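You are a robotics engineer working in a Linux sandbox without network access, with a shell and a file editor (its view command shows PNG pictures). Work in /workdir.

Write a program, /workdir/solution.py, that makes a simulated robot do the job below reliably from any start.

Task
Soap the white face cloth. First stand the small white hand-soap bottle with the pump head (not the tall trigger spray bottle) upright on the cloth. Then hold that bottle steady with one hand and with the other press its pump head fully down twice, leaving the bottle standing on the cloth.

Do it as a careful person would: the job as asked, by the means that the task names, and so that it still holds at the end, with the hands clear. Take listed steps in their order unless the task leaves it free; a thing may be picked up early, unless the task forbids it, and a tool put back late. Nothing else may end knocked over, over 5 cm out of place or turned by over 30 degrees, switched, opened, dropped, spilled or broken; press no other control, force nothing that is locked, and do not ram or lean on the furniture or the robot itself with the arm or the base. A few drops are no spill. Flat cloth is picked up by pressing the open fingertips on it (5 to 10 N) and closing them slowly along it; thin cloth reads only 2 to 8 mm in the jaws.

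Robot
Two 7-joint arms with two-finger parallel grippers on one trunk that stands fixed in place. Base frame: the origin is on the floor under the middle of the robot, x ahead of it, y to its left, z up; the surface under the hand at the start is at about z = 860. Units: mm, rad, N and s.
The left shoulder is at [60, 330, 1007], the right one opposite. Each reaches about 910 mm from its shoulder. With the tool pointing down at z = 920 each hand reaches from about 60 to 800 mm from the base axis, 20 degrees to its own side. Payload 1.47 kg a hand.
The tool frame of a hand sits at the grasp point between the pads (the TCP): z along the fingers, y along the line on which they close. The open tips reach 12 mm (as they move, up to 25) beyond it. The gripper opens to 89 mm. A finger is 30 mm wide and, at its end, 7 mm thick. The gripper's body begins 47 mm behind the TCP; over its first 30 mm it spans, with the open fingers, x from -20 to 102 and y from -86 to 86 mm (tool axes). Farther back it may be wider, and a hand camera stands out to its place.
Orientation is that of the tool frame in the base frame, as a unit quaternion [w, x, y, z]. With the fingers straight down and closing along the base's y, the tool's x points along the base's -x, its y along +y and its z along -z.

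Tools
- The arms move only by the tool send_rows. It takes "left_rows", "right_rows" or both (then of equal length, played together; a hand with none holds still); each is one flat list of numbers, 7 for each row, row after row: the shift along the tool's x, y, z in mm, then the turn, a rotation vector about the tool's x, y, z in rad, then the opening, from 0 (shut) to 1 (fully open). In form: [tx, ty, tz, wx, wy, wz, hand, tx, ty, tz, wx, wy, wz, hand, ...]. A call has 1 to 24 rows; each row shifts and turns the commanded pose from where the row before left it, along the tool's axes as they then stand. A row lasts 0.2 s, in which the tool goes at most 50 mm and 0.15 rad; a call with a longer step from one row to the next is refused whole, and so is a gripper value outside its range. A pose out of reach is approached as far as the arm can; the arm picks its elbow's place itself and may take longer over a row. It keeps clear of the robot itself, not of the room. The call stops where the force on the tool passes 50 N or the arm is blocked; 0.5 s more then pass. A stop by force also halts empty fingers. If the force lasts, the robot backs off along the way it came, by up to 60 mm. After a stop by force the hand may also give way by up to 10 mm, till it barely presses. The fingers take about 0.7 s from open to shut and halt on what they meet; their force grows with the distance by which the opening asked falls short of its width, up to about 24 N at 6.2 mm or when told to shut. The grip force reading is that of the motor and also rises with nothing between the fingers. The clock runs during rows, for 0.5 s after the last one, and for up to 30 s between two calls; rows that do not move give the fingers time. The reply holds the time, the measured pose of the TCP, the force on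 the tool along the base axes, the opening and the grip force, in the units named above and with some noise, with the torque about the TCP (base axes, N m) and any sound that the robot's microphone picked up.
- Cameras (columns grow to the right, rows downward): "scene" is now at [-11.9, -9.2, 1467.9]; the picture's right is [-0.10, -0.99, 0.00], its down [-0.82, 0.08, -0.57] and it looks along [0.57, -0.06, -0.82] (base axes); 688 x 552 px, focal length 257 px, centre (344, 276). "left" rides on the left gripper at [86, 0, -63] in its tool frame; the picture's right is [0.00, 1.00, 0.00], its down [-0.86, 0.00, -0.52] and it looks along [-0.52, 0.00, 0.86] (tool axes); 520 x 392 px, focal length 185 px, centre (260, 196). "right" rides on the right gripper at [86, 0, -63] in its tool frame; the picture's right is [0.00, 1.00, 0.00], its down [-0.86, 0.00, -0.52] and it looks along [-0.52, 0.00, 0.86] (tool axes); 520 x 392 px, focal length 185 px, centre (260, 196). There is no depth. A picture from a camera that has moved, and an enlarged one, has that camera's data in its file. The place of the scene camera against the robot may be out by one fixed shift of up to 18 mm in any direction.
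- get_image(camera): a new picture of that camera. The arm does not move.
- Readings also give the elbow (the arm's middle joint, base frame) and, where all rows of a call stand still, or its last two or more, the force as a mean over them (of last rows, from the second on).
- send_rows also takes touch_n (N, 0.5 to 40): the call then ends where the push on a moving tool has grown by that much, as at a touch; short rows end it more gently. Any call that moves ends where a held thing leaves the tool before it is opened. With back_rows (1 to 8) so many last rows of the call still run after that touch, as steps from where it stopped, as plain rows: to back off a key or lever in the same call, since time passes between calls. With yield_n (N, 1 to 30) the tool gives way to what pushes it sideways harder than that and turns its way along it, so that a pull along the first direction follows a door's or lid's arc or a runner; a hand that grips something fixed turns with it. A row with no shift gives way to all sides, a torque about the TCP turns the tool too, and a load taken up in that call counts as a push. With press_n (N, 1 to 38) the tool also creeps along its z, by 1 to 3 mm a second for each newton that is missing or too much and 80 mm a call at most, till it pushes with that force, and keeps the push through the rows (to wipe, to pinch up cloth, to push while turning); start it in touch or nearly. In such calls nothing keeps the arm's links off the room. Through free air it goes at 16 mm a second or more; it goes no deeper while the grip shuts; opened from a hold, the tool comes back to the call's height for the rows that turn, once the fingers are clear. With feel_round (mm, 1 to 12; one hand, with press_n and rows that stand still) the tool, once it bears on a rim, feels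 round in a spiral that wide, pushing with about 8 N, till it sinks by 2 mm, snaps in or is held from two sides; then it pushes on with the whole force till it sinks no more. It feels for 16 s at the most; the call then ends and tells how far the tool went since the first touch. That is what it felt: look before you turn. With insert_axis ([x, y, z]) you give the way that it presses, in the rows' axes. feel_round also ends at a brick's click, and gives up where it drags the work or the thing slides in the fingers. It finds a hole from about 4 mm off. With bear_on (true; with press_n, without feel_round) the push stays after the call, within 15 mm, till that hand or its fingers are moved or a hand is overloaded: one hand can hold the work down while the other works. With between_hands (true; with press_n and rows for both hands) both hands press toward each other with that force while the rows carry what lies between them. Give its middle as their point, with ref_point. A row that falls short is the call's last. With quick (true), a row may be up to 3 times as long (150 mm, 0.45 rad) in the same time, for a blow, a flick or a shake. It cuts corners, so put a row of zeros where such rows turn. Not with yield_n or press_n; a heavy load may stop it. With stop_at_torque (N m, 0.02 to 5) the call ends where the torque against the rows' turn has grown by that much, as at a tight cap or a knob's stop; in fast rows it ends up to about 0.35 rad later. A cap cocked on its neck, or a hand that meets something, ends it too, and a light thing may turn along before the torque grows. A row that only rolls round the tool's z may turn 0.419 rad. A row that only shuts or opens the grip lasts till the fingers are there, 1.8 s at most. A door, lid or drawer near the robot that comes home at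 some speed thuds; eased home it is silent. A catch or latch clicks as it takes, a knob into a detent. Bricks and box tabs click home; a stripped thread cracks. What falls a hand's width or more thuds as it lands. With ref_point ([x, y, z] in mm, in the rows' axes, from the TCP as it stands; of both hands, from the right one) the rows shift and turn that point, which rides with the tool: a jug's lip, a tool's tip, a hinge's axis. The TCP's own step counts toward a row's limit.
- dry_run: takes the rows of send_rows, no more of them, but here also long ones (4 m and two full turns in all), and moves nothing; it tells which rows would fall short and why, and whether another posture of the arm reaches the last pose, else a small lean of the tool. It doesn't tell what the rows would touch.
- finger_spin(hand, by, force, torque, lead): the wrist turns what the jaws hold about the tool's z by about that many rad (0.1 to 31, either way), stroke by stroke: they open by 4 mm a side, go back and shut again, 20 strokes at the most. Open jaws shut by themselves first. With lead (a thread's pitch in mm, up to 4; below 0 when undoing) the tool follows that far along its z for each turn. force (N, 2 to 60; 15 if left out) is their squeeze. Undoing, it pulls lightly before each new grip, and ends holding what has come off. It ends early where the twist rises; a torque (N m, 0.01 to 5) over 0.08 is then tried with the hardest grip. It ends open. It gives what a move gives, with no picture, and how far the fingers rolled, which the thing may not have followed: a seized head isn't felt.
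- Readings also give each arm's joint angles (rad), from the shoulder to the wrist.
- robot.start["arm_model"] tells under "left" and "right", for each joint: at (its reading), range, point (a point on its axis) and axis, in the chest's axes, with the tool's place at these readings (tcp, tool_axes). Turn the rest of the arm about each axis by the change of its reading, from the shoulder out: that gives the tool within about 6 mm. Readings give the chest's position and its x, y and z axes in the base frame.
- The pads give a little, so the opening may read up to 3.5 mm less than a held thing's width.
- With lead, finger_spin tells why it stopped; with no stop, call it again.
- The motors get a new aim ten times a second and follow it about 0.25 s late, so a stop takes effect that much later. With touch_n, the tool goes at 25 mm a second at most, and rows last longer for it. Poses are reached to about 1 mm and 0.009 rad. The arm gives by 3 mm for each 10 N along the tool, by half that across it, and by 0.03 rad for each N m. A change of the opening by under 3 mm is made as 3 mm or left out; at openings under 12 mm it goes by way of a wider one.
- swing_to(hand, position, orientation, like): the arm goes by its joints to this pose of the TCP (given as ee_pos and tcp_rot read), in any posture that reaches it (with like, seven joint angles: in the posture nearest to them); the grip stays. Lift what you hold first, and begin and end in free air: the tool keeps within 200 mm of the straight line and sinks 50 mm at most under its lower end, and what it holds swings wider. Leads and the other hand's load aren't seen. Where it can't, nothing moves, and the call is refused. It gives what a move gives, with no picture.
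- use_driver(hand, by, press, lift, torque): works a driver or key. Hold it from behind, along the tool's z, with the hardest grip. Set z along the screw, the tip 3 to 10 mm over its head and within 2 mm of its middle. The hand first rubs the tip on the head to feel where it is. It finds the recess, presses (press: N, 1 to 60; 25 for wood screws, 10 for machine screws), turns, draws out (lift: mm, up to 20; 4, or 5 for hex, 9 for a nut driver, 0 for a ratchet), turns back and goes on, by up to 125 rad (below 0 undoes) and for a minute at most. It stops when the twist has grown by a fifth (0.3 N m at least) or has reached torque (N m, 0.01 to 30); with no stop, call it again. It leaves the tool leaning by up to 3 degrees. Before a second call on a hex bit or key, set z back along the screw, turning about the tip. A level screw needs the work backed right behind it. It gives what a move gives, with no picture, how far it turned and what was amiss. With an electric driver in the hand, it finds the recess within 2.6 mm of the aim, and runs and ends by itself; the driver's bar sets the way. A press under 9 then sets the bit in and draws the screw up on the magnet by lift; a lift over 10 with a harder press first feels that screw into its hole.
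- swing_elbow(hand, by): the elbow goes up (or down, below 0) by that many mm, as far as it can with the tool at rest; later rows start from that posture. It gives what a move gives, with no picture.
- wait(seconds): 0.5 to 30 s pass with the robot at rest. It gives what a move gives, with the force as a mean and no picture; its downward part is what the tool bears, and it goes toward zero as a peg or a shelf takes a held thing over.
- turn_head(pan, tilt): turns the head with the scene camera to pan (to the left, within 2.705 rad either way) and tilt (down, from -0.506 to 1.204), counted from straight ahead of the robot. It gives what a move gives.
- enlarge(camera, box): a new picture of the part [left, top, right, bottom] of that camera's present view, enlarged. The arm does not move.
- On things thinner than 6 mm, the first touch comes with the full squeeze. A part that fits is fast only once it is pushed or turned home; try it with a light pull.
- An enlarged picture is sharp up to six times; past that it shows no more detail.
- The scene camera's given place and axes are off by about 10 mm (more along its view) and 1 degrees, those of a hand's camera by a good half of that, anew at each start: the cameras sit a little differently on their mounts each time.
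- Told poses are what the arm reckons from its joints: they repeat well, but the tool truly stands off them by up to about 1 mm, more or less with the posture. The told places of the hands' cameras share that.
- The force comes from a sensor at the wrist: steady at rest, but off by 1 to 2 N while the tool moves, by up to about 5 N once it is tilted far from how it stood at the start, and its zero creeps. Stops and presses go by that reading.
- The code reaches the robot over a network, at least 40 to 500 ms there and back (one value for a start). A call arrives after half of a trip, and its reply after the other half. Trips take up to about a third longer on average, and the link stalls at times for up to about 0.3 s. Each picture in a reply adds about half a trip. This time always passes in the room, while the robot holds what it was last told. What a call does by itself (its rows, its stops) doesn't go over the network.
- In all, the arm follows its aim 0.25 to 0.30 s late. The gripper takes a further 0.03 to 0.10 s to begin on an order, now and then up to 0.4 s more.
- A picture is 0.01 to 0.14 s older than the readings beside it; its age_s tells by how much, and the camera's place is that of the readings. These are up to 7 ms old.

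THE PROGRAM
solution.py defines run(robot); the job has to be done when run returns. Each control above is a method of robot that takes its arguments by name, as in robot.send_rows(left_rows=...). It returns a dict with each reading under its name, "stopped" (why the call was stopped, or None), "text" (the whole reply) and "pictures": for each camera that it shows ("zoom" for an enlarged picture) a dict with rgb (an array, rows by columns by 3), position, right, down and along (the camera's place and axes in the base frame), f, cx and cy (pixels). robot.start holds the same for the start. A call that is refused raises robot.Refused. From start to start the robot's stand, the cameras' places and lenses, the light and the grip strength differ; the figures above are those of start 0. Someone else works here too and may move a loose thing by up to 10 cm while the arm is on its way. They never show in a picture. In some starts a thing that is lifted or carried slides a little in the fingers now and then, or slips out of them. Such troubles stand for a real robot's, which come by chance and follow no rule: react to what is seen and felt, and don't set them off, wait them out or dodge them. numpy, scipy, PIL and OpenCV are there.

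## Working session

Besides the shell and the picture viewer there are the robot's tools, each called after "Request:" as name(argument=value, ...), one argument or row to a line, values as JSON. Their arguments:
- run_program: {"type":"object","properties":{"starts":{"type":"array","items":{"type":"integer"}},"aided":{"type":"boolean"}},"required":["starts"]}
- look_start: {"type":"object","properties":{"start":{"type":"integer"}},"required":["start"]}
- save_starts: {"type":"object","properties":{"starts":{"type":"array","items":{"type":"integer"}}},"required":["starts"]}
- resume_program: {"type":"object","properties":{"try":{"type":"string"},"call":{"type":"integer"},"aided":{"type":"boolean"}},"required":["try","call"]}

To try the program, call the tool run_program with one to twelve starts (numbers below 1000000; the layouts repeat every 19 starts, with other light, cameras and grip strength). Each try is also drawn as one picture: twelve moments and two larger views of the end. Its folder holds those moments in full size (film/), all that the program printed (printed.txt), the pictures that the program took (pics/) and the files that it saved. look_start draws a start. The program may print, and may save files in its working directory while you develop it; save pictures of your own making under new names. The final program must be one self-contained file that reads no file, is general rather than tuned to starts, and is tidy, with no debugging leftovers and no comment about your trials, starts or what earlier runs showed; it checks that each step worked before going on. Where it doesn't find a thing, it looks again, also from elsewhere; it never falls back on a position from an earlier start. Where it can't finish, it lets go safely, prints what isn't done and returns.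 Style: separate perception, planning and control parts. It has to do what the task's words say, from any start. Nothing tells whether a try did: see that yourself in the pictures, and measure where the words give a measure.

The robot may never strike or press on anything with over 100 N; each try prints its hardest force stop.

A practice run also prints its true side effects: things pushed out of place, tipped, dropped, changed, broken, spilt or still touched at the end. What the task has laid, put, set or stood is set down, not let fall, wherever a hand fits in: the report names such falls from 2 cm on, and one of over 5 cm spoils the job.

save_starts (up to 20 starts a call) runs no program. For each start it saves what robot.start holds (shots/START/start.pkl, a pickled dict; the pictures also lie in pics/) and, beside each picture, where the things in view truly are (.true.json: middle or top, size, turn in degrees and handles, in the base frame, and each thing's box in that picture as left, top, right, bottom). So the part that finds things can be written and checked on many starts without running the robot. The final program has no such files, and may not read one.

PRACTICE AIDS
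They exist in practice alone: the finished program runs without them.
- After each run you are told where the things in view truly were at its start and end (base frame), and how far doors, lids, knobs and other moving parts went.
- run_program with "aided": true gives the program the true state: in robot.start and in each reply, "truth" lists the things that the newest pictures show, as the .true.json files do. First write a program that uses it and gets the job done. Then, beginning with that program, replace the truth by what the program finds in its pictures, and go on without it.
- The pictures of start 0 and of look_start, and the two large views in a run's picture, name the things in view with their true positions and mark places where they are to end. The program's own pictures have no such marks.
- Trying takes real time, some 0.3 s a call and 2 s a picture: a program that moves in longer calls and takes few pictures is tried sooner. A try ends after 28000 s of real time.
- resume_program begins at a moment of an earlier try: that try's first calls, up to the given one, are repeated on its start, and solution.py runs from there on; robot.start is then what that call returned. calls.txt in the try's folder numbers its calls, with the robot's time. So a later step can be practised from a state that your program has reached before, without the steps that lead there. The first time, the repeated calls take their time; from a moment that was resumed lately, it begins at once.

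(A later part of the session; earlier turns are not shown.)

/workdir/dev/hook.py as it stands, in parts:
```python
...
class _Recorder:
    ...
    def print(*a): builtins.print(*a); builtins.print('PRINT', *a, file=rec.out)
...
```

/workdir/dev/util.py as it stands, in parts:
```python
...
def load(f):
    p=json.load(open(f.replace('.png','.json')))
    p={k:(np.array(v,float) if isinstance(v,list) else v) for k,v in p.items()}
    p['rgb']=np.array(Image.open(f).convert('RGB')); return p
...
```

```bash
cd /workdir && cat src/e_job.py; cat dev/build.sh dev/hook.py dev/lg.sh dev/ld.py
```

```text
# ------------------------------------------------------------------------------- the job

ATTEMPTS = 5
PRESSES = 2
PRESS_FORCE = 20.0
PICK_OPENING = 0.55
MOST_REGRIPS = 25
LEG_ROWS = 10
OVERHEAD_BOX = [120, 55, 400, 266]


class Job:
    """The steps of the job. The right hand carries and presses, the left one holds."""

    def __init__(self, robot):
        self.rig = Rig(robot)
        self.worker, self.holder = self.rig.right, self.rig.left
        self.cloth = None
        self.foot = None
        self.hang = None
        self.resting_sag = 0.0
        self.placed = False
        self.presses = 0

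    def attempt(self):
        self.rest()
        self.look_around()
        if self.cloth.margin(self.foot) < BODY_RADIUS + 10:
            self.placed = False
            self.bring_bottle()
        self.placed = True
        self.hold_bottle()
        while self.presses < PRESSES:
            self.press_pump()
        self.let_go()
        self.confirm_standing(self.holder.view())
        self.rest()

    def unfinished(self):
        steps = [] if self.placed else ["standing the soap bottle on the cloth"]
        if self.presses < PRESSES:
            steps.append(f"{PRESSES - self.presses} of the {PRESSES} presses of the pump")
        return steps

    def rest(self):
        for hand in (self.holder, self.worker):
            hand.opening = 1.0
            hand.swing(rest_pose(hand.side))
            hand.grip(1.0)
            hand.calibrating_view()

    # Looking

    def search_views(self):
        """The scene camera turned three ways, then each hand's camera over its side."""
        for pan in (-0.2, 0.5, -0.8):
            yield self.rig.scene_view(pan)
        for hand, places in ((self.worker, (-400, -100)), (self.holder, (300, 100))):
            for y in places:
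                hand.swing(Pose(np.array([480.0, y, COUNTER_Z + 320]), attitude(-40, 80)))
                yield hand.view()
            hand.swing(rest_pose(hand.side))

    def look_around(self):
        middle = np.array([500.0, 0.0, COUNTER_Z])
        cloth = foot = None
        for view in self.search_views():
            cloth = cloth or find_cloth([view], middle, 650)
            if foot is None:
                foot = find_bottle(view, middle, 650, cell=4.0)
            if cloth and foot is not None:
                self.cloth, self.foot = cloth, foot
                return
        raise Setback("the cloth is not in sight" if cloth is None else "no upright soap bottle is in sight")

    def locate(self, view, reach):
        """Update the bottle's place from a hand's view; returns how far off it was."""
        foot = find_bottle(view, at_height(self.foot, self.cloth.ground_z(self.foot)), reach)
        if foot is None:
            raise Setback("the soap bottle does not stand where it was expected")
        change, self.foot = apart(foot, self.foot), foot
        return change

    def confirm_standing(self, view):
        self.placed = False
        self.locate(view, 130)
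        cloth = find_cloth([self.rig.scene_view(-0.2)], self.cloth.centre, 150)
        if cloth is None or cloth.margin(self.foot) < BODY_RADIUS:
            raise Setback("the bottle does not stand on the cloth")
        self.placed = True

    def survey(self):
        """Views from straight above both sides of the way from the bottle to the cloth."""
        hand = self.worker
        hand.swing(overhead_pose((self.foot + self.cloth.centre) / 2))
        view = hand.view()
        self.locate(view, 130)
        self.cloth = find_cloth([view], self.cloth.centre, 130) or self.cloth
        views = []
        for point in survey_points(self.foot, self.cloth):
            hand.move(overhead_pose(point))
            views.append(hand.zoom(OVERHEAD_BOX))
            hand.zoom(views[-1].box_around(self.foot + 140 * UP, 40) if 0 else view.box_around(self.foot + 140 * UP - hand.pose.tcp + overhead_pose((self.foot + self.cloth.centre) / 2).tcp, 40))
        self.cloth = find_cloth([view, *views], self.cloth.centre, 40) or self.cloth
        return views

    # Bringing the bottle

    def bring_bottle(self):
        hand = self.worker
        views = self.survey()
        bearing = hand.model.bearing(self.foot)
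        hand.move(collar_grip(self.foot, UP, bearing - 30).backed(150))
        view = hand.calibrating_view()
        self.locate(view, 130)
        spout = spout_heading([hand.zoom(view.box_around(self.foot + 140 * UP, 40))])
        yaw = pick_yaw(spout, bearing)

        sightings = [find_bottle(view, self.foot, 20) for view in views]
        sightings = [foot for foot in sightings if foot is not None]
        if not sightings:
            raise Setback("the bottle has been moved since the way was looked at")
        mapped = np.median(sightings, axis=0)
        route = plan_route(CounterMap(views, mapped, self.cloth), mapped, self.cloth)
        dbg('ROUTE', mapped.tolist(), self.foot.tolist(), np.round(route, 1).tolist())
        expected = self.foot
        self.close_in(yaw)
        if apart(self.foot, expected) > 10:
            raise Setback("the bottle has been moved since the way was looked at")
        route += at_height(self.foot - mapped, 0)
        self.take()

        hold_yaw = self.hold_yaw(route[-1])
        turn = spout_turn(spout, hold_yaw)
        turns = yaw + np.linspace(0, turn, int(abs(turn) / 6) + 1)[1:]
        self.carry([(point, yaw) for point in route] + [(route[-1], angle) for angle in turns])
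        self.set_down()
        hand.move(hand.pose.raised(70))
        self.confirm_standing(hand.view())

    def close_in(self, yaw):
        """Bring the open fingers around the collar, looking again on the way."""
        hand = self.worker
        hand.opening = PICK_OPENING
        for _ in range(3):
            hand.reach(collar_grip(self.foot, UP, yaw).backed(65), step=20)
            view = hand.view()
            if self.locate(view, 110) > 10:
                continue
            hand.reach(collar_grip(self.foot, bottle_axis(view, self.foot), yaw), step=12)
            if self.locate(hand.view(), 110) < 4:
                return
            hand.move(hand.pose.backed(65), step=20)
        raise Setback("the bottle does not stay in its place")

    def take(self):
        hand = self.worker
        hand.grip(0.0)
        if abs(hand.width - 2 * COLLAR_RADIUS) > 5:
            raise Setback("the fingers did not close on the collar")
        view = hand.view()
        seen = find_bottle(view, self.foot, 16)
        self.foot = self.foot if seen is None else seen
        self.hang = hand.pose.axes.T @ (self.foot - hand.pose.tcp)
        self.resting_sag = sag(view, self.foot) or 0.0

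    def carrying(self, foot, yaw):
        axes = attitude(yaw, 70)
        return Pose(foot - axes @ self.hang, axes)

    def carried_foot(self):
        tcp, axes = self.worker.pose
        return tcp + axes @ self.hang

    def hangs_true(self):
        drop = sag(self.worker.view(), self.carried_foot())
        return drop is not None and abs(drop - self.resting_sag) < 5

    def carry(self, stations):
        """Take the bottle through (foot, yaw) stations in short legs; regrip when it slides."""
        hand = self.worker
        regrips = stalls = 0
        hand.move(self.carrying(at_height(self.foot, stations[0][0][2]), stations[0][1]), step=8)
        while True:
            if not self.hangs_true():
                regrips += 1
                if regrips > MOST_REGRIPS:
                    raise Setback("the bottle keeps slipping")
                self.regrip(*stations[0])
                continue
            if len(stations) == 1:
                return
            poses = [self.carrying(*station) for station in stations[:LEG_ROWS + 1]]
            hand.follow(poses[1:], touch_n=1.5)
            done = int(np.argmin([np.linalg.norm(pose.tcp - hand.pose.tcp)
                                  + 30 * np.linalg.norm(pose.axes - hand.pose.axes) for pose in poses]))
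            stalls = 0 if done else stalls + 1
            if stalls > 4:
                raise Setback("something is in the bottle's way")
            stations = stations[done:]

    def regrip(self, point, yaw):
        self.set_down()
        self.close_in(yaw)
        self.take()
        self.worker.move(self.carrying(at_height(self.foot, point[2]), yaw), step=8)

    def set_down(self):
        """Lower the bottle until it stands, then open the fingers."""
        hand = self.worker
        self.foot = self.carried_foot()
        hand.move(hand.pose.raised(COUNTER_Z - 6 - self.foot[2]), step=2, touch_n=2.5)
        self.hang = None
        hand.grip(PICK_OPENING)

    # Holding and pressing

    def hold_yaw(self, foot):
        return self.holder.model.bearing(foot) + 28

    def hold_bottle(self):
        hand, yaw = self.holder, self.hold_yaw(self.foot)
        waiting = pump_touch(self.foot, yaw - 180).raised(110)
        if apart(self.worker.pose.tcp, waiting.tcp) > 60:
            self.worker.swing(waiting)
        self.worker.opening = 0.0
        self.worker.move(waiting)
        hand.swing(body_grip(self.foot, yaw).backed(130).raised(30))
        for _ in range(3):
            hand.reach(body_grip(self.foot, yaw).backed(75), step=20)
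            if self.locate(hand.calibrating_view(), 130) < 12:
                break
        else:
            raise Setback("the bottle does not stay in its place")
        if self.cloth.margin(self.foot) < BODY_RADIUS:
            self.placed = False
            raise Setback("the bottle no longer stands on the cloth")
        hand.reach(body_grip(self.foot, yaw), step=12)
        hand.grip(0.0)
        self.check_hold()

    def check_hold(self):
        if abs(self.holder.width - 2 * BODY_RADIUS) > 6:
            raise Setback("the holding hand is not closed on the bottle")

    def press_pump(self):
        """One stroke: find the head by touch, push it to its stop and let it come back."""
        hand = self.worker
        top = pump_touch(self.foot, self.hold_yaw(self.foot) - 180)
        hand.reach(top.raised(12), step=15)
        free = hand.force[2]
        if not hand.move(top.raised(-6), step=1.0, touch_n=1.5):
            raise Setback("the fingers missed the pump head")
        start_z, start_push = hand.pose.tcp[2], hand.force[2] - free
        hand.move(hand.pose.raised(-PUMP_STROKE - 14), step=1.5, touch_n=PRESS_FORCE)
        travel, push = start_z - hand.pose.tcp[2], hand.force[2] - free
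        dbg('press', start_z - top.tcp[2], start_push, travel, push)
        self.check_hold()
        self.presses += 1
        hand.move(top.raised(15), step=8)

    def let_go(self):
        """Put down what is held and draw both hands clear."""
        if self.hang is not None:
            self.set_down()
        self.worker.move(self.worker.pose.raised(max(0.0, COUNTER_Z + 280 - self.worker.pose.tcp[2])), step=20)
        if self.holder.pose.tcp[2] < COUNTER_Z + HEAD_TOP + 50:
            self.holder.grip(1.0)
            self.holder.move(self.holder.pose.backed(110), step=15)


def run(robot):
    job = Job(robot)
    for _ in range(ATTEMPTS):
        try:
            job.attempt()
            return
        except Setback as setback:
            print(f"Setback: {setback}.")
            job.let_go()
    print("Not done: " + "; ".join(job.unfinished()))
#!/bin/bash
cd /workdir
cat src/a_head.py src/b_perception.py src/c_planning.py src/d_control.py src/e_job.py > /tmp/all.py
if [ "$1" = final ]; then grep -v '^ *dbg(' /tmp/all.py > solution.py; else cat /tmp/all.py $2 dev/hook.py > solution.py; fi
python3 -m py_compile solution.py && wc -l solution.py


# ---- practice-only recorder (never part of the final file)
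import pickle as _pickle, sys as _sys, traceback as _tb, time as _time
_real_run = run
class _Recorder:
    def __init__(self, robot):
        self._r = robot; self.start = robot.start; self.Refused = robot.Refused; self.log = []; self.truth = {}; self.first = {}
        self.note('start', {}, robot.start)
    def note(self, name, kw, r):
        for t in (r.get('truth', {}).get('things', []) if isinstance(r.get('truth'), dict) else r.get('truth', [])):
            if t['name'] != 'toothbrush': self.truth[t['name']] = t; self.first.setdefault(t['name'], t)
        f = _sys._getframe(2); stack = []
        while f and len(stack) < 6: stack += [f.f_code.co_name] * (f.f_code.co_name not in ('call', 'send', 'follow', '<genexpr>', 'picture', 'run', 'attempt')); f = f.f_back
        self.log.append(dict(name=name, kw=kw, r={k: v for k, v in r.items() if k not in ('truth', 'arm_model')}, truth=dict(self.truth), stack=stack))
        h = kw.get('hand') or ('left' if 'left_rows' in kw else 'right' if 'right_rows' in kw else None)
        b = self.truth.get('hand soap bottle'); s = f"#{len(self.log)-1} t={r.get('time')} {name} {'<'.join(stack[:3])}"
        if h and h + '_ee_pos' in r:
            s += f" {h} p={r[h+'_ee_pos']} F={r[h+'_wrist_force']} w={r[h+'_gripper_width']}"
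            extra = [l for l in r['text'].split('\n') if l and not any(l.startswith(k) for k in ('time', 'left_', 'right_', 'chest', 'head', 'left joints', 'right joints'))]
            if extra: s += f" {extra}"
        if b:
            s += f" | B={b['centre']} y={b['yaw']} tilt={b['tilt']}"
            p = self.truth.get('soap pump')
            if p and abs(p['now']) > .3: s += f" pump={p['now']}"
            mv = [(k, [a - c for a, c in zip(v['centre'], self.first[k]['centre'])]) for k, v in self.truth.items() if 'soap' not in k and max(abs(a - c) for a, c in zip(v['centre'], self.first[k]['centre'])) > 1.5]
            if mv: s += f" MOVED {mv}"
        self.out.write(s + '\n') if hasattr(self, 'out') else None
    def __getattr__(self, name):
        if name == 'out': raise AttributeError
        def call(**kw):
            try: r = getattr(self._r, name)(**kw)
            except self.Refused as e:
                self.out.write(f'REFUSED {name} {e}\n'); raise
            self.note(name, kw, r); return r
        return call
def run(robot):
    global print, REC
    import builtins
    rec = REC = _Recorder(robot); rec.out = open('log.txt', 'w', buffering=1)
    def print(*a): builtins.print(*a); builtins.print('PRINT', *a, file=rec.out)
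    global dbg
    def dbg(*a): builtins.print('   .', *a, file=rec.out)
    np.set_printoptions(precision=1, suppress=True, linewidth=200)
    try: _real_run(rec)
    except Exception: rec.out.write(_tb.format_exc()); raise
    finally: _pickle.dump(rec.log, open('rec.pkl', 'wb'))
#!/bin/bash
# compact log view
grep -v "get_image\|enlarge\|ROUTE" /workdir/runs/$1/log.txt | sed 's/send_rows //; s/\.0\([],]\)/\1/g; s/, /,/g; s/the force on the tool changed by as much as was asked/TOUCH/' | cut -c1-${2:-200}
import pickle,numpy as np,sys
sys.path.insert(0,'/workdir/dev')
from lib0 import R_of
def survey(run):
    L=pickle.load(open(f'/workdir/runs/{run}/rec.pkl','rb')); last=None; out=[]
    for e in L:
        if 'right_ee_pos' in e['r']: last=e['r']
        for k,p in e['r'].get('pictures',{}).items():
            out.append(dict(name=e['name'],cam=e['kw'].get('camera',k),pic=p,r=last,truth=e['truth'],stack=e['stack']))
    return out
```

```bash
cd /workdir && ls dev runs pics | head -120; cat dev/t10.py; echo ------; cat dev/t11.py; echo -----; cat dev/t9.py; cat dev/v3.py
```

```text
dev:
build.sh
e1.py
e2.py
e3.py
e4.py
e5.py
e6.py
hook.py
kin.py
ld.py
lg.sh
lib0.py
mont.py
p1.py
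t1.py
t10.py
t11.py
t2.py
t3.py
t4.py
t5.py
t6.py
t7.py
t8.py
t9.py
util.py
v1.py
v2.py
v3.py

pics:
m0.png
m12.png
m16.png
m4.png
m8.png
z.png

runs:
002_start0
003_start0
004_start0
005_start1
005_start2
005_start3
005_start4
005_start5
005_start6
005_start7
005_start8
006_start10
006_start11
006_start12
006_start13
006_start14
006_start15
006_start16
006_start17
006_start18
006_start2
006_start5
006_start9
007_start0
007_start3
007_start5
008_start11
008_start14
008_start18
008_start2
008_start3
008_start4
008_start5
008_start6
009_start0
import sys,pickle,time; sys.path.insert(0,'dev')
for f in 'a_head b_perception c_planning'.split(): exec(open(f'src/{f}.py').read())
from ld import *
from PIL import Image
np.set_printoptions(precision=1,suppress=True,linewidth=200)
D=[]
def dbg(*a): D.append(a)
out=[]
for s in (14,16):
    P=pickle.load(open(f'runs/006_start{s}/pics.pkl','rb'))
    q=[q for q in P if q['tag']=='survey'][0]; v=View(q['pic']); c=find_cloth([v],np.array([500,0,860.]),650); print(D[-1])
    out.append(q['pic']['rgb'])
    # best rival with the cloth painted out
for s in range(19):
    st=pickle.load(open(f'shots/{s}/start.pkl','rb')); p=dict(st['pictures']['scene']); v=View(p); c=find_cloth([v],np.array([500,0,860.]),650); a=D[-1]
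    im=p['rgb'].copy(); X=at_height(a[1],864)+np.array([[1,1,0],[1,-1,0],[-1,-1,0],[-1,1,0]])*125
    cv2.fillPoly(im,[v.pixels(X).astype(np.int32)],(90,90,50)); p['rgb']=im; find_cloth([View(p)],np.array([500,0,860.]),650); print(s,a[1],round(a[2],2),'rival',D[-1][1],round(D[-1][2],2))
Image.fromarray(np.hstack(out)).save('pics/z.png')
------
import sys,pickle,time; sys.path.insert(0,'dev')
for f in 'a_head b_perception c_planning'.split(): exec(open(f'src/{f}.py').read())
from ld import *
from PIL import Image
np.set_printoptions(precision=1,suppress=True,linewidth=200)
dbg=print
P=survey('009_start0'); err=np.array([4.4,4,-2.])
V=[View(q['pic'],R_of(q['r']['right_tcp_rot'])@err) for q in P if q['name']=='enlarge'][:13]
f=np.array([649.2,-275.4,860])
for v in V[5:12:2]+[V[12]]: t0=time.time(); spout_heading([v],f); 
print(time.time()-t0)
M=V[0:12:2]
for v in M: fit_body([v],f,14)
m=fit_body(M,f,14)
cl=Cloth(np.array([331,-181.3,864.5]),0)
t0=time.time(); C=CounterMap(M,m,cl); r=plan_route(C,m,cl); print(time.time()-t0)
ims=[]
for v,b in C.sights:
    im=(np.exp(v.shade)-12).clip(0,255); im[b<.5]=im[b<.5]*.5+[128,0,128]; ims.append(cv2.resize(im.astype(np.uint8),(400,301)))
def fr(h):
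    a=(C.free_at(h)*255).astype(np.uint8); a=np.dstack([a]*3)
    for p in r: a.reshape(-1,3)[C.cell_of(p)]=(255,0,0)
    return cv2.resize(a[::-1,::-1],(400,560),interpolation=cv2.INTER_NEAREST)
Image.fromarray(np.vstack([np.hstack(ims[:4]),np.hstack(ims[4:]+ims[:2]),np.hstack([fr(h) for h in(5,31,30+0,56)])])).save('pics/z.png')
-----
import sys,pickle,time; sys.path.insert(0,'dev')
for f in 'a_head b_perception c_planning'.split(): exec(open(f'src/{f}.py').read())
from ld import *
from PIL import Image
np.set_printoptions(precision=1,suppress=True,linewidth=200)
D=[]
def dbg(*a): D.append(a)
for s in (2,5,9,10,11,12,13,14,15,16,17,18):
    P=pickle.load(open(f'runs/006_start{s}/pics.pkl','rb')); seen=set(); row=[s]
    def shot(q,h): return (View(q['pic']),np.array(q['r'][h+'_ee_pos']),R_of(q['r'][h+'_tcp_rot']))
    err={'right':mount_error([shot(q,'right') for q in P if q['tag'] in('park','look')])}
    for q in P:
        h=q['cam']; tag=q['tag']
        if tag in seen and tag not in('slid',): continue
        seen.add(tag)
        v=View(q['pic'],R_of(q['r'][h+'_tcp_rot'])@err[h] if h in err else 0)
        t=q['truth']['hand soap bottle']; f=np.array(t['centre'],float)-[0,0,64]; t0=time.time()
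        if tag in('survey','placed'):
            c=find_cloth([v],np.array([500,0,860.]),650); row+=[tag,D[-1][1]-[*q['truth']['face cloth']['centre'][:2],0],round(D[-1][2],2),'%.1fs'%(time.time()-t0)]
        if tag=='pre':
            g=find_bottle(v,f,60); bottle_axis(v,g); row+=['pre',g-f,'lean',D[-1][1],round(D[-1][2],2)]
        if tag in('gripped','carry','slid'):
            row+=[tag,'%.1f'%sag(v,f),round(D[-1][2],2)]
    print(*row)
import sys; sys.path.insert(0,'dev')
from ld import *
from PIL import Image
import cv2
P=survey(sys.argv[1])
Z=[q['pic']['rgb'] for q in P if q['name']=='enlarge'][:13]
f=lambda a:cv2.resize(a,(390,294),interpolation=cv2.INTER_AREA)
S=[q['pic']['rgb'] for q in P if 'confirm_standing' in q['stack'] and q['cam']=='scene']
ims=[f(a) for a in Z[0:12:2]]+[f(a) for a in Z[1:12:2]]+[f(Z[12])]+[f(a) for a in S[:3]]
Image.fromarray(np.vstack([np.hstack(ims[i:i+4]) for i in(0,4,8,12)])).save('pics/z.png')
```

View /workdir/pics/z.png

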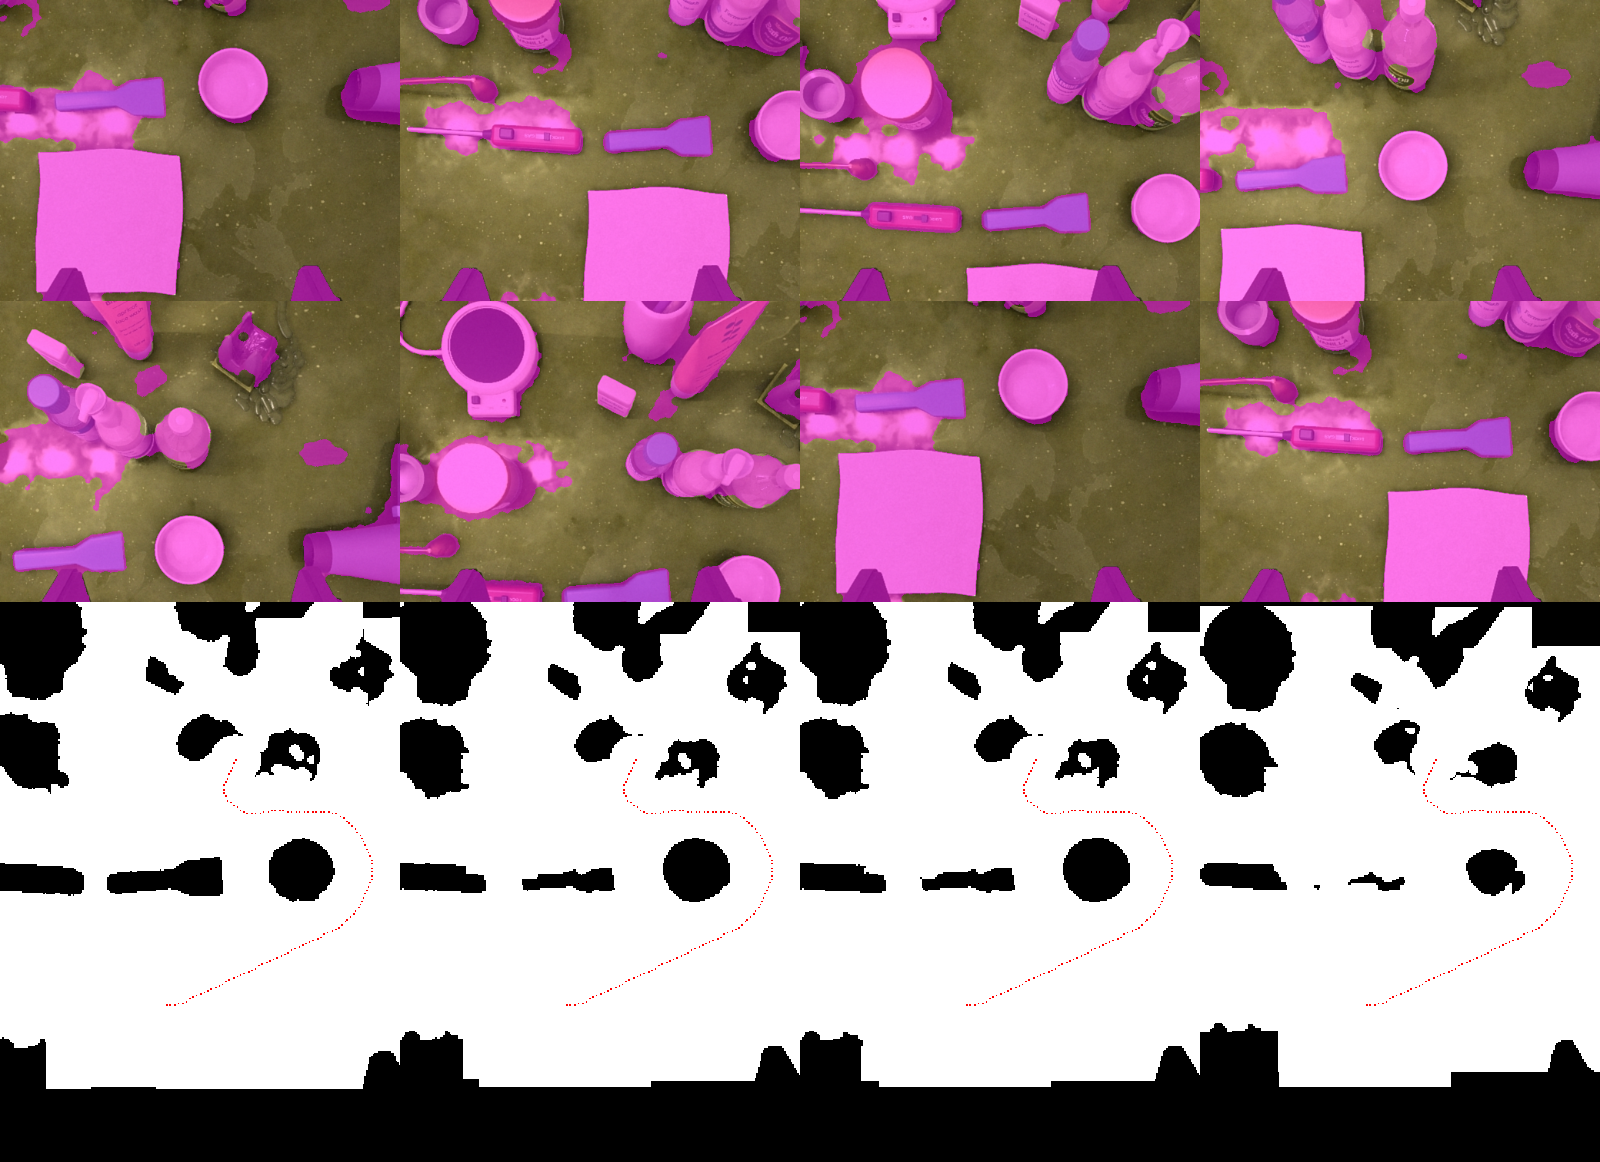

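```bash
cd /workdir && dev/lg.sh 009_start0 170 | head -40; python3 - <<'E'
import json,glob
t=json.load(open(sorted(glob.glob('shots/0/pics/*scene.true.json'))[0]))
for k in (t['things'] if isinstance(t,dict) else t): print(k['name'],k.get('centre'),k.get('size'),k.get('yaw'))
E
```

```text
#1 t=6.1 swing_to swing<rest<<module> left p=[400.1,400,1210.3] F=[0.3,0.5,1.3] w=88.8 | B=[648,-273,924] y=-117.0 tilt=0
#2 t=7.3 grip<rest<<module> left p=[399.9,400,1210] F=[0.5,0.2,0.8] w=88.8 | B=[648,-273,924] y=-117.0 tilt=0
   . mount [  5.6  -0.6 -10.2] 0.7726705863024108
#4 t=11.1 swing_to swing<rest<<module> right p=[400.6,-400.7,1209.7] F=[0.3,0.2,0.1] w=88.8 | B=[648,-273,924] y=-117.0 tilt=0
#5 t=12.3 grip<rest<<module> right p=[400.4,-400.2,1209.8] F=[0.1,0.1,-0.1] w=88.8 | B=[648,-273,924] y=-117.0 tilt=0
   . mount [ 4.5  4.3 -2.2] 0.8331502171603077
#7 t=14.7 turn_head scene_view<search_views<look_around | B=[648,-273,924] y=-117.0 tilt=0
   . cloth [ 342.2 -197.2   -2.7] 0.8305339813232422
   . bottle [ 655.4 -288.   860.     0.     0. ] 0.6201964616775513
#9 t=21.1 swing_to swing<survey<bring_bottle right p=[455.6,-242.5,1112.6] F=[0,0.4,0.2] w=88.8 | B=[648,-273,924] y=-117.0 tilt=0
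   . bottle [ 644.3 -269.3  860.     0.     0. ] 0.4074925482273102
   . cloth [ 331.2 -183.5   -3. ] 0.8399430513381958
#11 t=24.2 move<survey<bring_bottle right p=[320.3,-296.4,1113] F=[-0.1,0.4,-0.4] w=88.8 | B=[648,-273,924] y=-117.0 tilt=0
#14 t=27.8 move<survey<bring_bottle right p=[371.1,-101.9,1112.7] F=[0.1,0.7,0.3] w=88.8 | B=[648,-273,924] y=-117.0 tilt=0
#17 t=31.1 move<survey<bring_bottle right p=[474.3,-131.3,1113.2] F=[0.1,0.1,0.3] w=88.8 | B=[648,-273,924] y=-117.0 tilt=0
#20 t=34.9 move<survey<bring_bottle right p=[419.7,-323.3,1112.4] F=[0,0.7,-0.1] w=88.8 | B=[648,-273,924] y=-117.0 tilt=0
#23 t=38.1 move<survey<bring_bottle right p=[522.7,-350.9,1112.5] F=[0.2,0.4,0.1] w=88.8 | B=[648,-273,924] y=-117.0 tilt=0
#26 t=41.7 move<survey<bring_bottle right p=[574.7,-158.5,1112.8] F=[-0.3,0.6,-0.1] w=88.8 | B=[648,-273,924] y=-117.0 tilt=0
   . cloth [ 331.1 -181.3    0.5] 0.8663780093193054
#29 t=48.9 move<bring_bottle<<module> right p=[589.5,-244.3,1130.6] F=[-0.1,0.1,-0.6] w=88.8 | B=[648,-273,924] y=-117.0 tilt=0
   . mount [ 4.4  4.  -1.9] 0.7362855407053921
   . bottle [ 649.3 -275.5  860.     0.     0. ] 0.7280803918838501
   . bottle [ 625.2 -299.5  860.     0.     0. ] 0.0
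   . bottle [ 625.2 -299.5  860.     0.     0. ] 0.0
   . bottle [ 645.1 -269.9  860.     0.     0. ] 0.22191712260246277
   . bottle [ 625.2 -299.5  860.     0.     0. ] 0.0
   . bottle [ 643.4 -268.9  860.     0.     0. ] 0.1275956630706787
   . bottle [ 645.8 -270.   860.     0.     0. ] 0.2628863453865051
PRINT Setback: the bottle has been moved since the way was looked at.
#32 t=51.9 move<let_go<<module> right p=[589.3,-244.4,1139.8] F=[0.1,0.1,-0.2] w=88.8 | B=[648,-273,924] y=-117.0 tilt=0
#33 t=53.1 swing_to swing<rest<<module> left p=[399.9,400.1,1210.1] F=[0.3,0.1,0.9] w=88.8 | B=[648,-273,924] y=-117.0 tilt=0
#34 t=54.3 grip<rest<<module> left p=[399.9,400,1210.1] F=[0.2,-0.1,1.1] w=88.8 | B=[648,-273,924] y=-117.0 tilt=0
   . mount [  5.6  -0.6 -10.2] 0.7743188784806989
#36 t=57.9 swing_to swing<rest<<module> right p=[400.8,-399.4,1210] F=[-0.2,0.3,-0.2] w=88.8 | B=[648,-273,924] y=-117.0 tilt=0
#37 t=59.8 grip<rest<<module> right p=[399.5,-400.3,1210.1] F=[0,0.2,-0.1] w=88.8 | B=[648,-273,924] y=-117.0 tilt=0
   . mount [ 4.4  4.1 -2. ] 0.74771445197307
#39 t=62.4 turn_head scene_view<search_views<look_around | B=[648,-273,924] y=-117.0 tilt=0
   . cloth [ 342.2 -197.2   -2.7] 0.8300352096557617
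   . bottle [ 655.4 -288.   860.     0.     0. ] 0.622773289680481
#41 t=68.8 swing_to swing<survey<bring_bottle right p=[456.1,-242.7,1112] F=[0,0.4,-0.2] w=88.8 | B=[648,-273,924] y=-117.0 tilt=0
hand soap bottle [648.0, -273.0, 924.0] [52.0, 52.0, 128.0] -117.0
face cloth [333.0, -182.0, 863.0] None None
soap pump [647.0, -272.0, 1003.0] None None
lighter button [497.0, 9.0, 884.0] None None
candle lighter [499.0, 29.0, 870.0] [223.0, 28.0, 20.0] 86.0
bath oil cap [639.0, -341.0, 975.0] [23.0, 23.0, 12.0] -125.0
small dish [505.0, -345.0, 875.0] [85.0, 83.0, 30.0] -90.0
candle snuffer [563.0, 140.0, 877.0] [221.0, 30.0, 36.0] 88.0
candle lid [645.0, -25.0, 923.0] [78.0, 77.0, 12.0] -90.0
plastic scraper [494.0, -185.0, 867.0] [140.0, 50.0, 14.0] -86.0
```

```bash
cd /workdir && dev/lg.sh 009_start0 150 | tail -75 | grep -v "sag\|follow" | cut -c1-170; python3 - <<'E'
import pickle
L=pickle.load(open('runs/009_start0/rec.pkl','rb'))
for k,v in L[-1]['truth'].items(): print(k,v.get('centre'),v.get('size'))
E
```

```text
#151 t=250.9 move<press_pump<<module> right p=[336.5,-189,1038.4] F=[0,-0.3,1] w=0.0 ["stopped in row 16 (right hand): TOUCH; the commanded pose now l
#152 t=255.0 move<press_pump<<module> right p=[337.9,-188.6,1032.6] F=[-1.1,-0.8,8.5] w=0.0 ["stopped in row 16 (right hand): TOUCH; the commanded pos
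   . press -1.099999999999909 1.0 5.800000000000182 8.5
#153 t=256.6 move<press_pump<<module> right p=[335.3,-190.3,1049.6] F=[0,-0.5,-0.2] w=0.0 | B=[337,-188,927] y=63.0 tilt=1
#154 t=258.6 move<let_go<<module> right p=[334.4,-190.2,1140.3] F=[0.2,-0.7,-0.2] w=0.0 | B=[337,-188,927] y=63.0 tilt=1
#155 t=260.2 grip<let_go<<module> left p=[332,-184.3,922.8] F=[0.8,-0.9,2] w=88.4 | B=[336,-188,928] y=63.0 tilt=0
#156 t=262.9 move<let_go<<module> left p=[262.6,-136.9,993.2] F=[0.8,-0.4,2.1] w=88.4 | B=[336,-188,928] y=63.0 tilt=0
   . bottle [ 338.3 -188.3  864.5    0.     0. ] 0.7908337116241455
#158 t=265.2 turn_head scene_view<confirm_standing<<module> | B=[336,-188,928] y=63.0 tilt=0
   . cloth [237.6 -54.5 -38.7] 0.3971443176269531
PRINT Setback: the bottle does not stand on the cloth.
#160 t=267.1 move<let_go<<module> right p=[334.4,-190,1140.1] F=[0,-0.7,-0.3] w=0.0 | B=[336,-188,928] y=63.0 tilt=0
#161 t=268.3 grip<let_go<<module> left p=[263.1,-136.9,993.2] F=[1,-0.5,2.2] w=88.4 | B=[336,-188,928] y=63.0 tilt=0
#162 t=270.9 move<let_go<<module> left p=[193.9,-88.8,1064.5] F=[1.2,-0.2,1.9] w=88.4 | B=[336,-188,928] y=63.0 tilt=0
#163 t=276.6 swing_to swing<rest<<module> left p=[400.2,399.8,1209.8] F=[1,0.5,1.1] w=88.4 | B=[336,-188,928] y=63.0 tilt=0
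#164 t=277.8 grip<rest<<module> left p=[400.3,399.8,1209.6] F=[0.8,0,1.1] w=88.4 | B=[336,-188,928] y=63.0 tilt=0
   . mount [  5.7  -0.7 -10.5] 0.792202788205575
#166 t=283.8 swing_to swing<rest<<module> right p=[400.1,-400.2,1209.9] F=[0,-0.3,-0.5] w=0.0 | B=[336,-188,928] y=63.0 tilt=0
#167 t=285.6 grip<rest<<module> right p=[400,-400.3,1209.9] F=[0.3,-0.3,-0.4] w=88.8 | B=[336,-188,928] y=63.0 tilt=0
   . mount [ 4.5  3.9 -1.9] 0.6704728649074704
#169 t=288.0 turn_head scene_view<search_views<look_around | B=[336,-188,928] y=63.0 tilt=0
   . cloth [ 342.2 -199.    -3.8] 0.7648180723190308
   . bottle [ 344.  -202.8  860.     0.     0. ] 0.42397719621658325
#171 t=295.0 swing_to swing<hold_bottle<<module> right p=[343.8,-202.3,1145.4] F=[0.1,-0.7,0] w=88.8 | B=[336,-188,928] y=63.0 tilt=0
#172 t=296.7 move<hold_bottle<<module> right p=[343.9,-202.5,1144.9] F=[0.1,-0.7,-0.2] w=0.0 | B=[336,-188,928] y=63.0 tilt=0
#173 t=302.2 swing_to swing<hold_bottle<<module> left p=[255.4,-143.9,1032.7] F=[1.2,-0.4,2.4] w=88.4 | B=[336,-188,928] y=63.0 tilt=0
#174 t=304.0 move<reach<hold_bottle left p=[292.1,-167.6,967.5] F=[1.1,-0.5,2.3] w=88.4 | B=[336,-188,928] y=63.0 tilt=0
   . mount [  5.5  -0.7 -10.4] 0.8076948289762466
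   . bottle [ 338.1 -187.9  864.5    0.     0. ] 0.7770500183105469
#176 t=306.2 move<reach<hold_bottle left p=[285.5,-152,971.4] F=[1.4,-0.6,2.3] w=88.4 | B=[336,-188,928] y=63.0 tilt=0
   . mount [  5.8  -0.6 -10.6] 0.7857712729943517
   . bottle [ 338.4 -188.2  864.5    0.     0. ] 0.7687201499938965
#178 t=309.8 move<reach<hold_bottle left p=[333.2,-184.9,923.3] F=[1.1,-0.5,1.9] w=88.4 | B=[336,-188,928] y=63.0 tilt=0
#179 t=311.9 grip<hold_bottle<<module> left p=[332.9,-184.7,923.7] F=[1.3,-0.4,2.3] w=50.8 | B=[336,-187,928] y=64.0 tilt=0
#180 t=313.2 move<let_go<<module> right p=[344,-202.8,1145] F=[0.1,-0.7,-0.3] w=0.0 | B=[336,-187,928] y=64.0 tilt=0
#181 t=314.9 grip<let_go<<module> left p=[332.9,-184.7,923.7] F=[1.2,-0.5,2.3] w=88.4 | B=[336,-187,928] y=64.0 tilt=0
#182 t=317.6 move<let_go<<module> left p=[263,-137.7,994.6] F=[1.4,-0.6,2.2] w=88.4 | B=[336,-187,928] y=64.0 tilt=0
   . bottle [ 338.4 -187.1  864.5    0.     0. ] 0.7839140892028809
#184 t=320.0 turn_head scene_view<confirm_standing<<module> | B=[336,-187,928] y=64.0 tilt=0
   . cloth [233.3 -56.8 -17.5] 0.39481183886528015
PRINT Setback: the bottle does not stand on the cloth.
#186 t=321.9 move<let_go<<module> right p=[344,-202.7,1145] F=[-0.2,-0.5,-0.1] w=0.0 | B=[336,-187,928] y=64.0 tilt=0
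#187 t=323.1 grip<let_go<<module> left p=[263.4,-137.8,994.6] F=[1.1,-0.4,2.2] w=88.4 | B=[336,-187,928] y=64.0 tilt=0
#188 t=325.7 move<let_go<<module> left p=[194,-90.3,1065.4] F=[1.1,-0.4,2] w=88.4 | B=[336,-187,928] y=64.0 tilt=0
#189 t=331.4 swing_to swing<rest<<module> left p=[399.8,399.7,1209.8] F=[0.9,0.1,0.5] w=88.4 | B=[336,-187,928] y=64.0 tilt=0
#190 t=332.6 grip<rest<<module> left p=[400,399.7,1209.7] F=[1,-0.1,0.9] w=88.4 | B=[336,-187,928] y=64.0 tilt=0
   . mount [  5.8  -0.6 -10.6] 0.7578596947665054
#192 t=339.1 swing_to swing<rest<<module> right p=[400.3,-399.8,1209.8] F=[0.2,-0.3,-0.2] w=0.0 | B=[336,-187,928] y=64.0 tilt=0
#193 t=340.9 grip<rest<<module> right p=[400.2,-399.7,1210] F=[0.3,-0.2,-0.3] w=88.4 | B=[336,-187,928] y=64.0 tilt=0
   . mount [ 4.6  3.8 -2.3] 0.6692773163152963
#195 t=343.3 turn_head scene_view<search_views<look_around | B=[336,-187,928] y=64.0 tilt=0
   . cloth [ 342.2 -197.8   -2. ] 0.7614825367927551
   . bottle [ 344.5 -202.3  860.     0.     0. ] 0.4286882281303406
#197 t=350.7 swing_to swing<hold_bottle<<module> right p=[343.9,-202.1,1145.4] F=[0,-0.6,0.1] w=88.4 | B=[336,-187,928] y=64.0 tilt=0
#198 t=352.4 move<hold_bottle<<module> right p=[344.8,-202.5,1144.6] F=[-0.1,-1,-0.2] w=0.0 | B=[336,-187,928] y=64.0 tilt=0
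#199 t=358.0 swing_to swing<hold_bottle<<module> left p=[256.9,-143.4,1032.9] F=[1.3,-0.6,2.3] w=88.4 | B=[336,-187,928] y=64.0 tilt=0
#200 t=359.8 move<reach<hold_bottle left p=[291.6,-167.2,967.7] F=[1,-0.3,2.4] w=88.4 | B=[336,-187,928] y=64.0 tilt=0
   . mount [  5.3  -0.9 -10.2] 0.6837021896052048
   . bottle [ 333.8 -184.9  864.5    0.     0. ] 0.8122766613960266
#202 t=362.3 move<reach<hold_bottle left p=[280.8,-148.6,970.7] F=[0.9,-0.3,1.9] w=88.4 | B=[336,-187,928] y=64.0 tilt=0
   . mount [  5.7  -1.  -10.7] 0.754475581284548
   . bottle [ 338.7 -187.9  864.5    0.     0. ] 0.783739447593689
#204 t=365.8 move<reach<hold_bottle left p=[333.8,-185.4,924.1] F=[0.7,-0.5,2.2] w=88.4 | B=[336,-187,928] y=64.0 tilt=0
#205 t=367.9 grip<hold_bottle<<module> left p=[333.5,-185.1,923.9] F=[0.6,-0.3,2] w=50.8 | B=[336,-187,928] y=64.0 tilt=1
#206 t=369.1 move<let_go<<module> right p=[344.8,-202.5,1144.7] F=[-0.2,-0.9,-0.2] w=0.0 | B=[336,-187,928] y=64.0 tilt=1
#207 t=370.6 grip<let_go<<module> left p=[333.5,-185.1,923.9] F=[0.9,-0.6,1.8] w=88.4 | B=[336,-187,928] y=64.0 tilt=0
#208 t=373.2 move<let_go<<module> left p=[264,-137.4,994.8] F=[1.1,-0.1,2.4] w=88.4 | B=[336,-187,928] y=64.0 tilt=0
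   . bottle [ 338.1 -187.2  864.5    0.     0. ] 0.779441773891449
#210 t=375.5 turn_head scene_view<confirm_standing<<module> | B=[336,-187,928] y=64.0 tilt=0
   . cloth [ 353.4 -197.6   -6.6] 0.4577460289001465
PRINT Setback: the bottle does not stand on the cloth.
#212 t=377.6 move<let_go<<module> right p=[344.8,-202.4,1144.7] F=[0,-0.9,-0.2] w=0.0 | B=[336,-187,928] y=64.0 tilt=0
#213 t=378.8 grip<let_go<<module> left p=[263.8,-138.1,994.8] F=[1,-0.6,2.2] w=88.4 | B=[336,-187,928] y=64.0 tilt=0
#214 t=381.4 move<let_go<<module> left p=[194.6,-91,1065.9] F=[1.1,-0.7,2.3] w=88.4 | B=[336,-187,928] y=64.0 tilt=0
PRINT Not done: standing the soap bottle on the cloth
hand soap bottle [336.0, -187.0, 928.0] [52.0, 52.0, 128.0]
face cloth [333.0, -182.0, 863.0] None
soap pump [338.0, -188.0, 1007.0] None
lighter button [497.0, 9.0, 884.0] None
candle lighter [499.0, 29.0, 870.0] [223.0, 28.0, 20.0]
bath oil cap [639.0, -341.0, 975.0] [23.0, 23.0, 12.0]
small dish [505.0, -345.0, 875.0] [85.0, 83.0, 30.0]
candle snuffer [563.0, 140.0, 877.0] [221.0, 30.0, 36.0]
candle lid [645.0, -25.0, 923.0] [78.0, 77.0, 12.0]
plastic scraper [494.0, -185.0, 867.0] [140.0, 50.0, 14.0]
spray bottle trigger [735.0, 210.0, 1085.0] None
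sponge [630.0, 300.0, 876.0] None
electric toothbrush [750.0, 375.0, 967.0] [28.0, 28.0, 214.0]
bath oil bottle [639.0, -341.0, 919.0] [61.0, 61.0, 118.0]
hair dryer [566.0, -589.0, 883.0] [185.0, 209.0, 74.0]
mouthwash cap [665.0, -220.0, 970.0] [28.0, 28.0, 20.0]
hair dryer plug [550.0, -788.0, 1053.0] [34.0, 50.0, 43.0]
mouthwash bottle [665.0, -220.0, 918.0] [42.0, 42.0, 116.0]
floss lid [746.0, -185.0, 906.0] None
face wash tube [772.0, -279.0, 935.0] [70.0, 39.0, 132.0]
jar candle [645.0, -25.0, 893.0] [72.0, 72.0, 66.0]
dental floss box [746.0, -185.0, 880.0] [44.0, 18.0, 41.0]
lighter safety slide [494.0, -41.0, 882.0] None
tealight holder [650.0, 85.0, 873.0] [60.0, 58.0, 26.0]
cool shot button [550.0, -608.0, 887.0] None
wax lump [700.0, -419.0, 862.0] [26.0, 22.0, 3.0]
hair dryer switch [562.0, -629.0, 907.0] None
burnt-down candle [754.0, -422.0, 894.0] [63.0, 60.0, 64.0]
wax slab [724.0, -473.0, 865.0] [56.0, 119.0, 9.0]
travel toothbrush [830.0, -250.0, 926.0] [15.0, 13.0, 129.0]
top vanity drawer [501.0, 30.0, 742.0] None
tube cap [772.0, -279.0, 870.0] [39.0, 38.0, 21.0]
toothbrush holder [834.0, -231.0, 904.0] [73.0, 71.0, 89.0]
wax drip [772.0, -386.0, 861.0] [12.0, 23.0, 1.0]
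candle coaster [756.0, -421.0, 861.0] [64.0, 64.0, 2.0]
corner cabinet drawer [500.0, -505.0, 737.0] None
```

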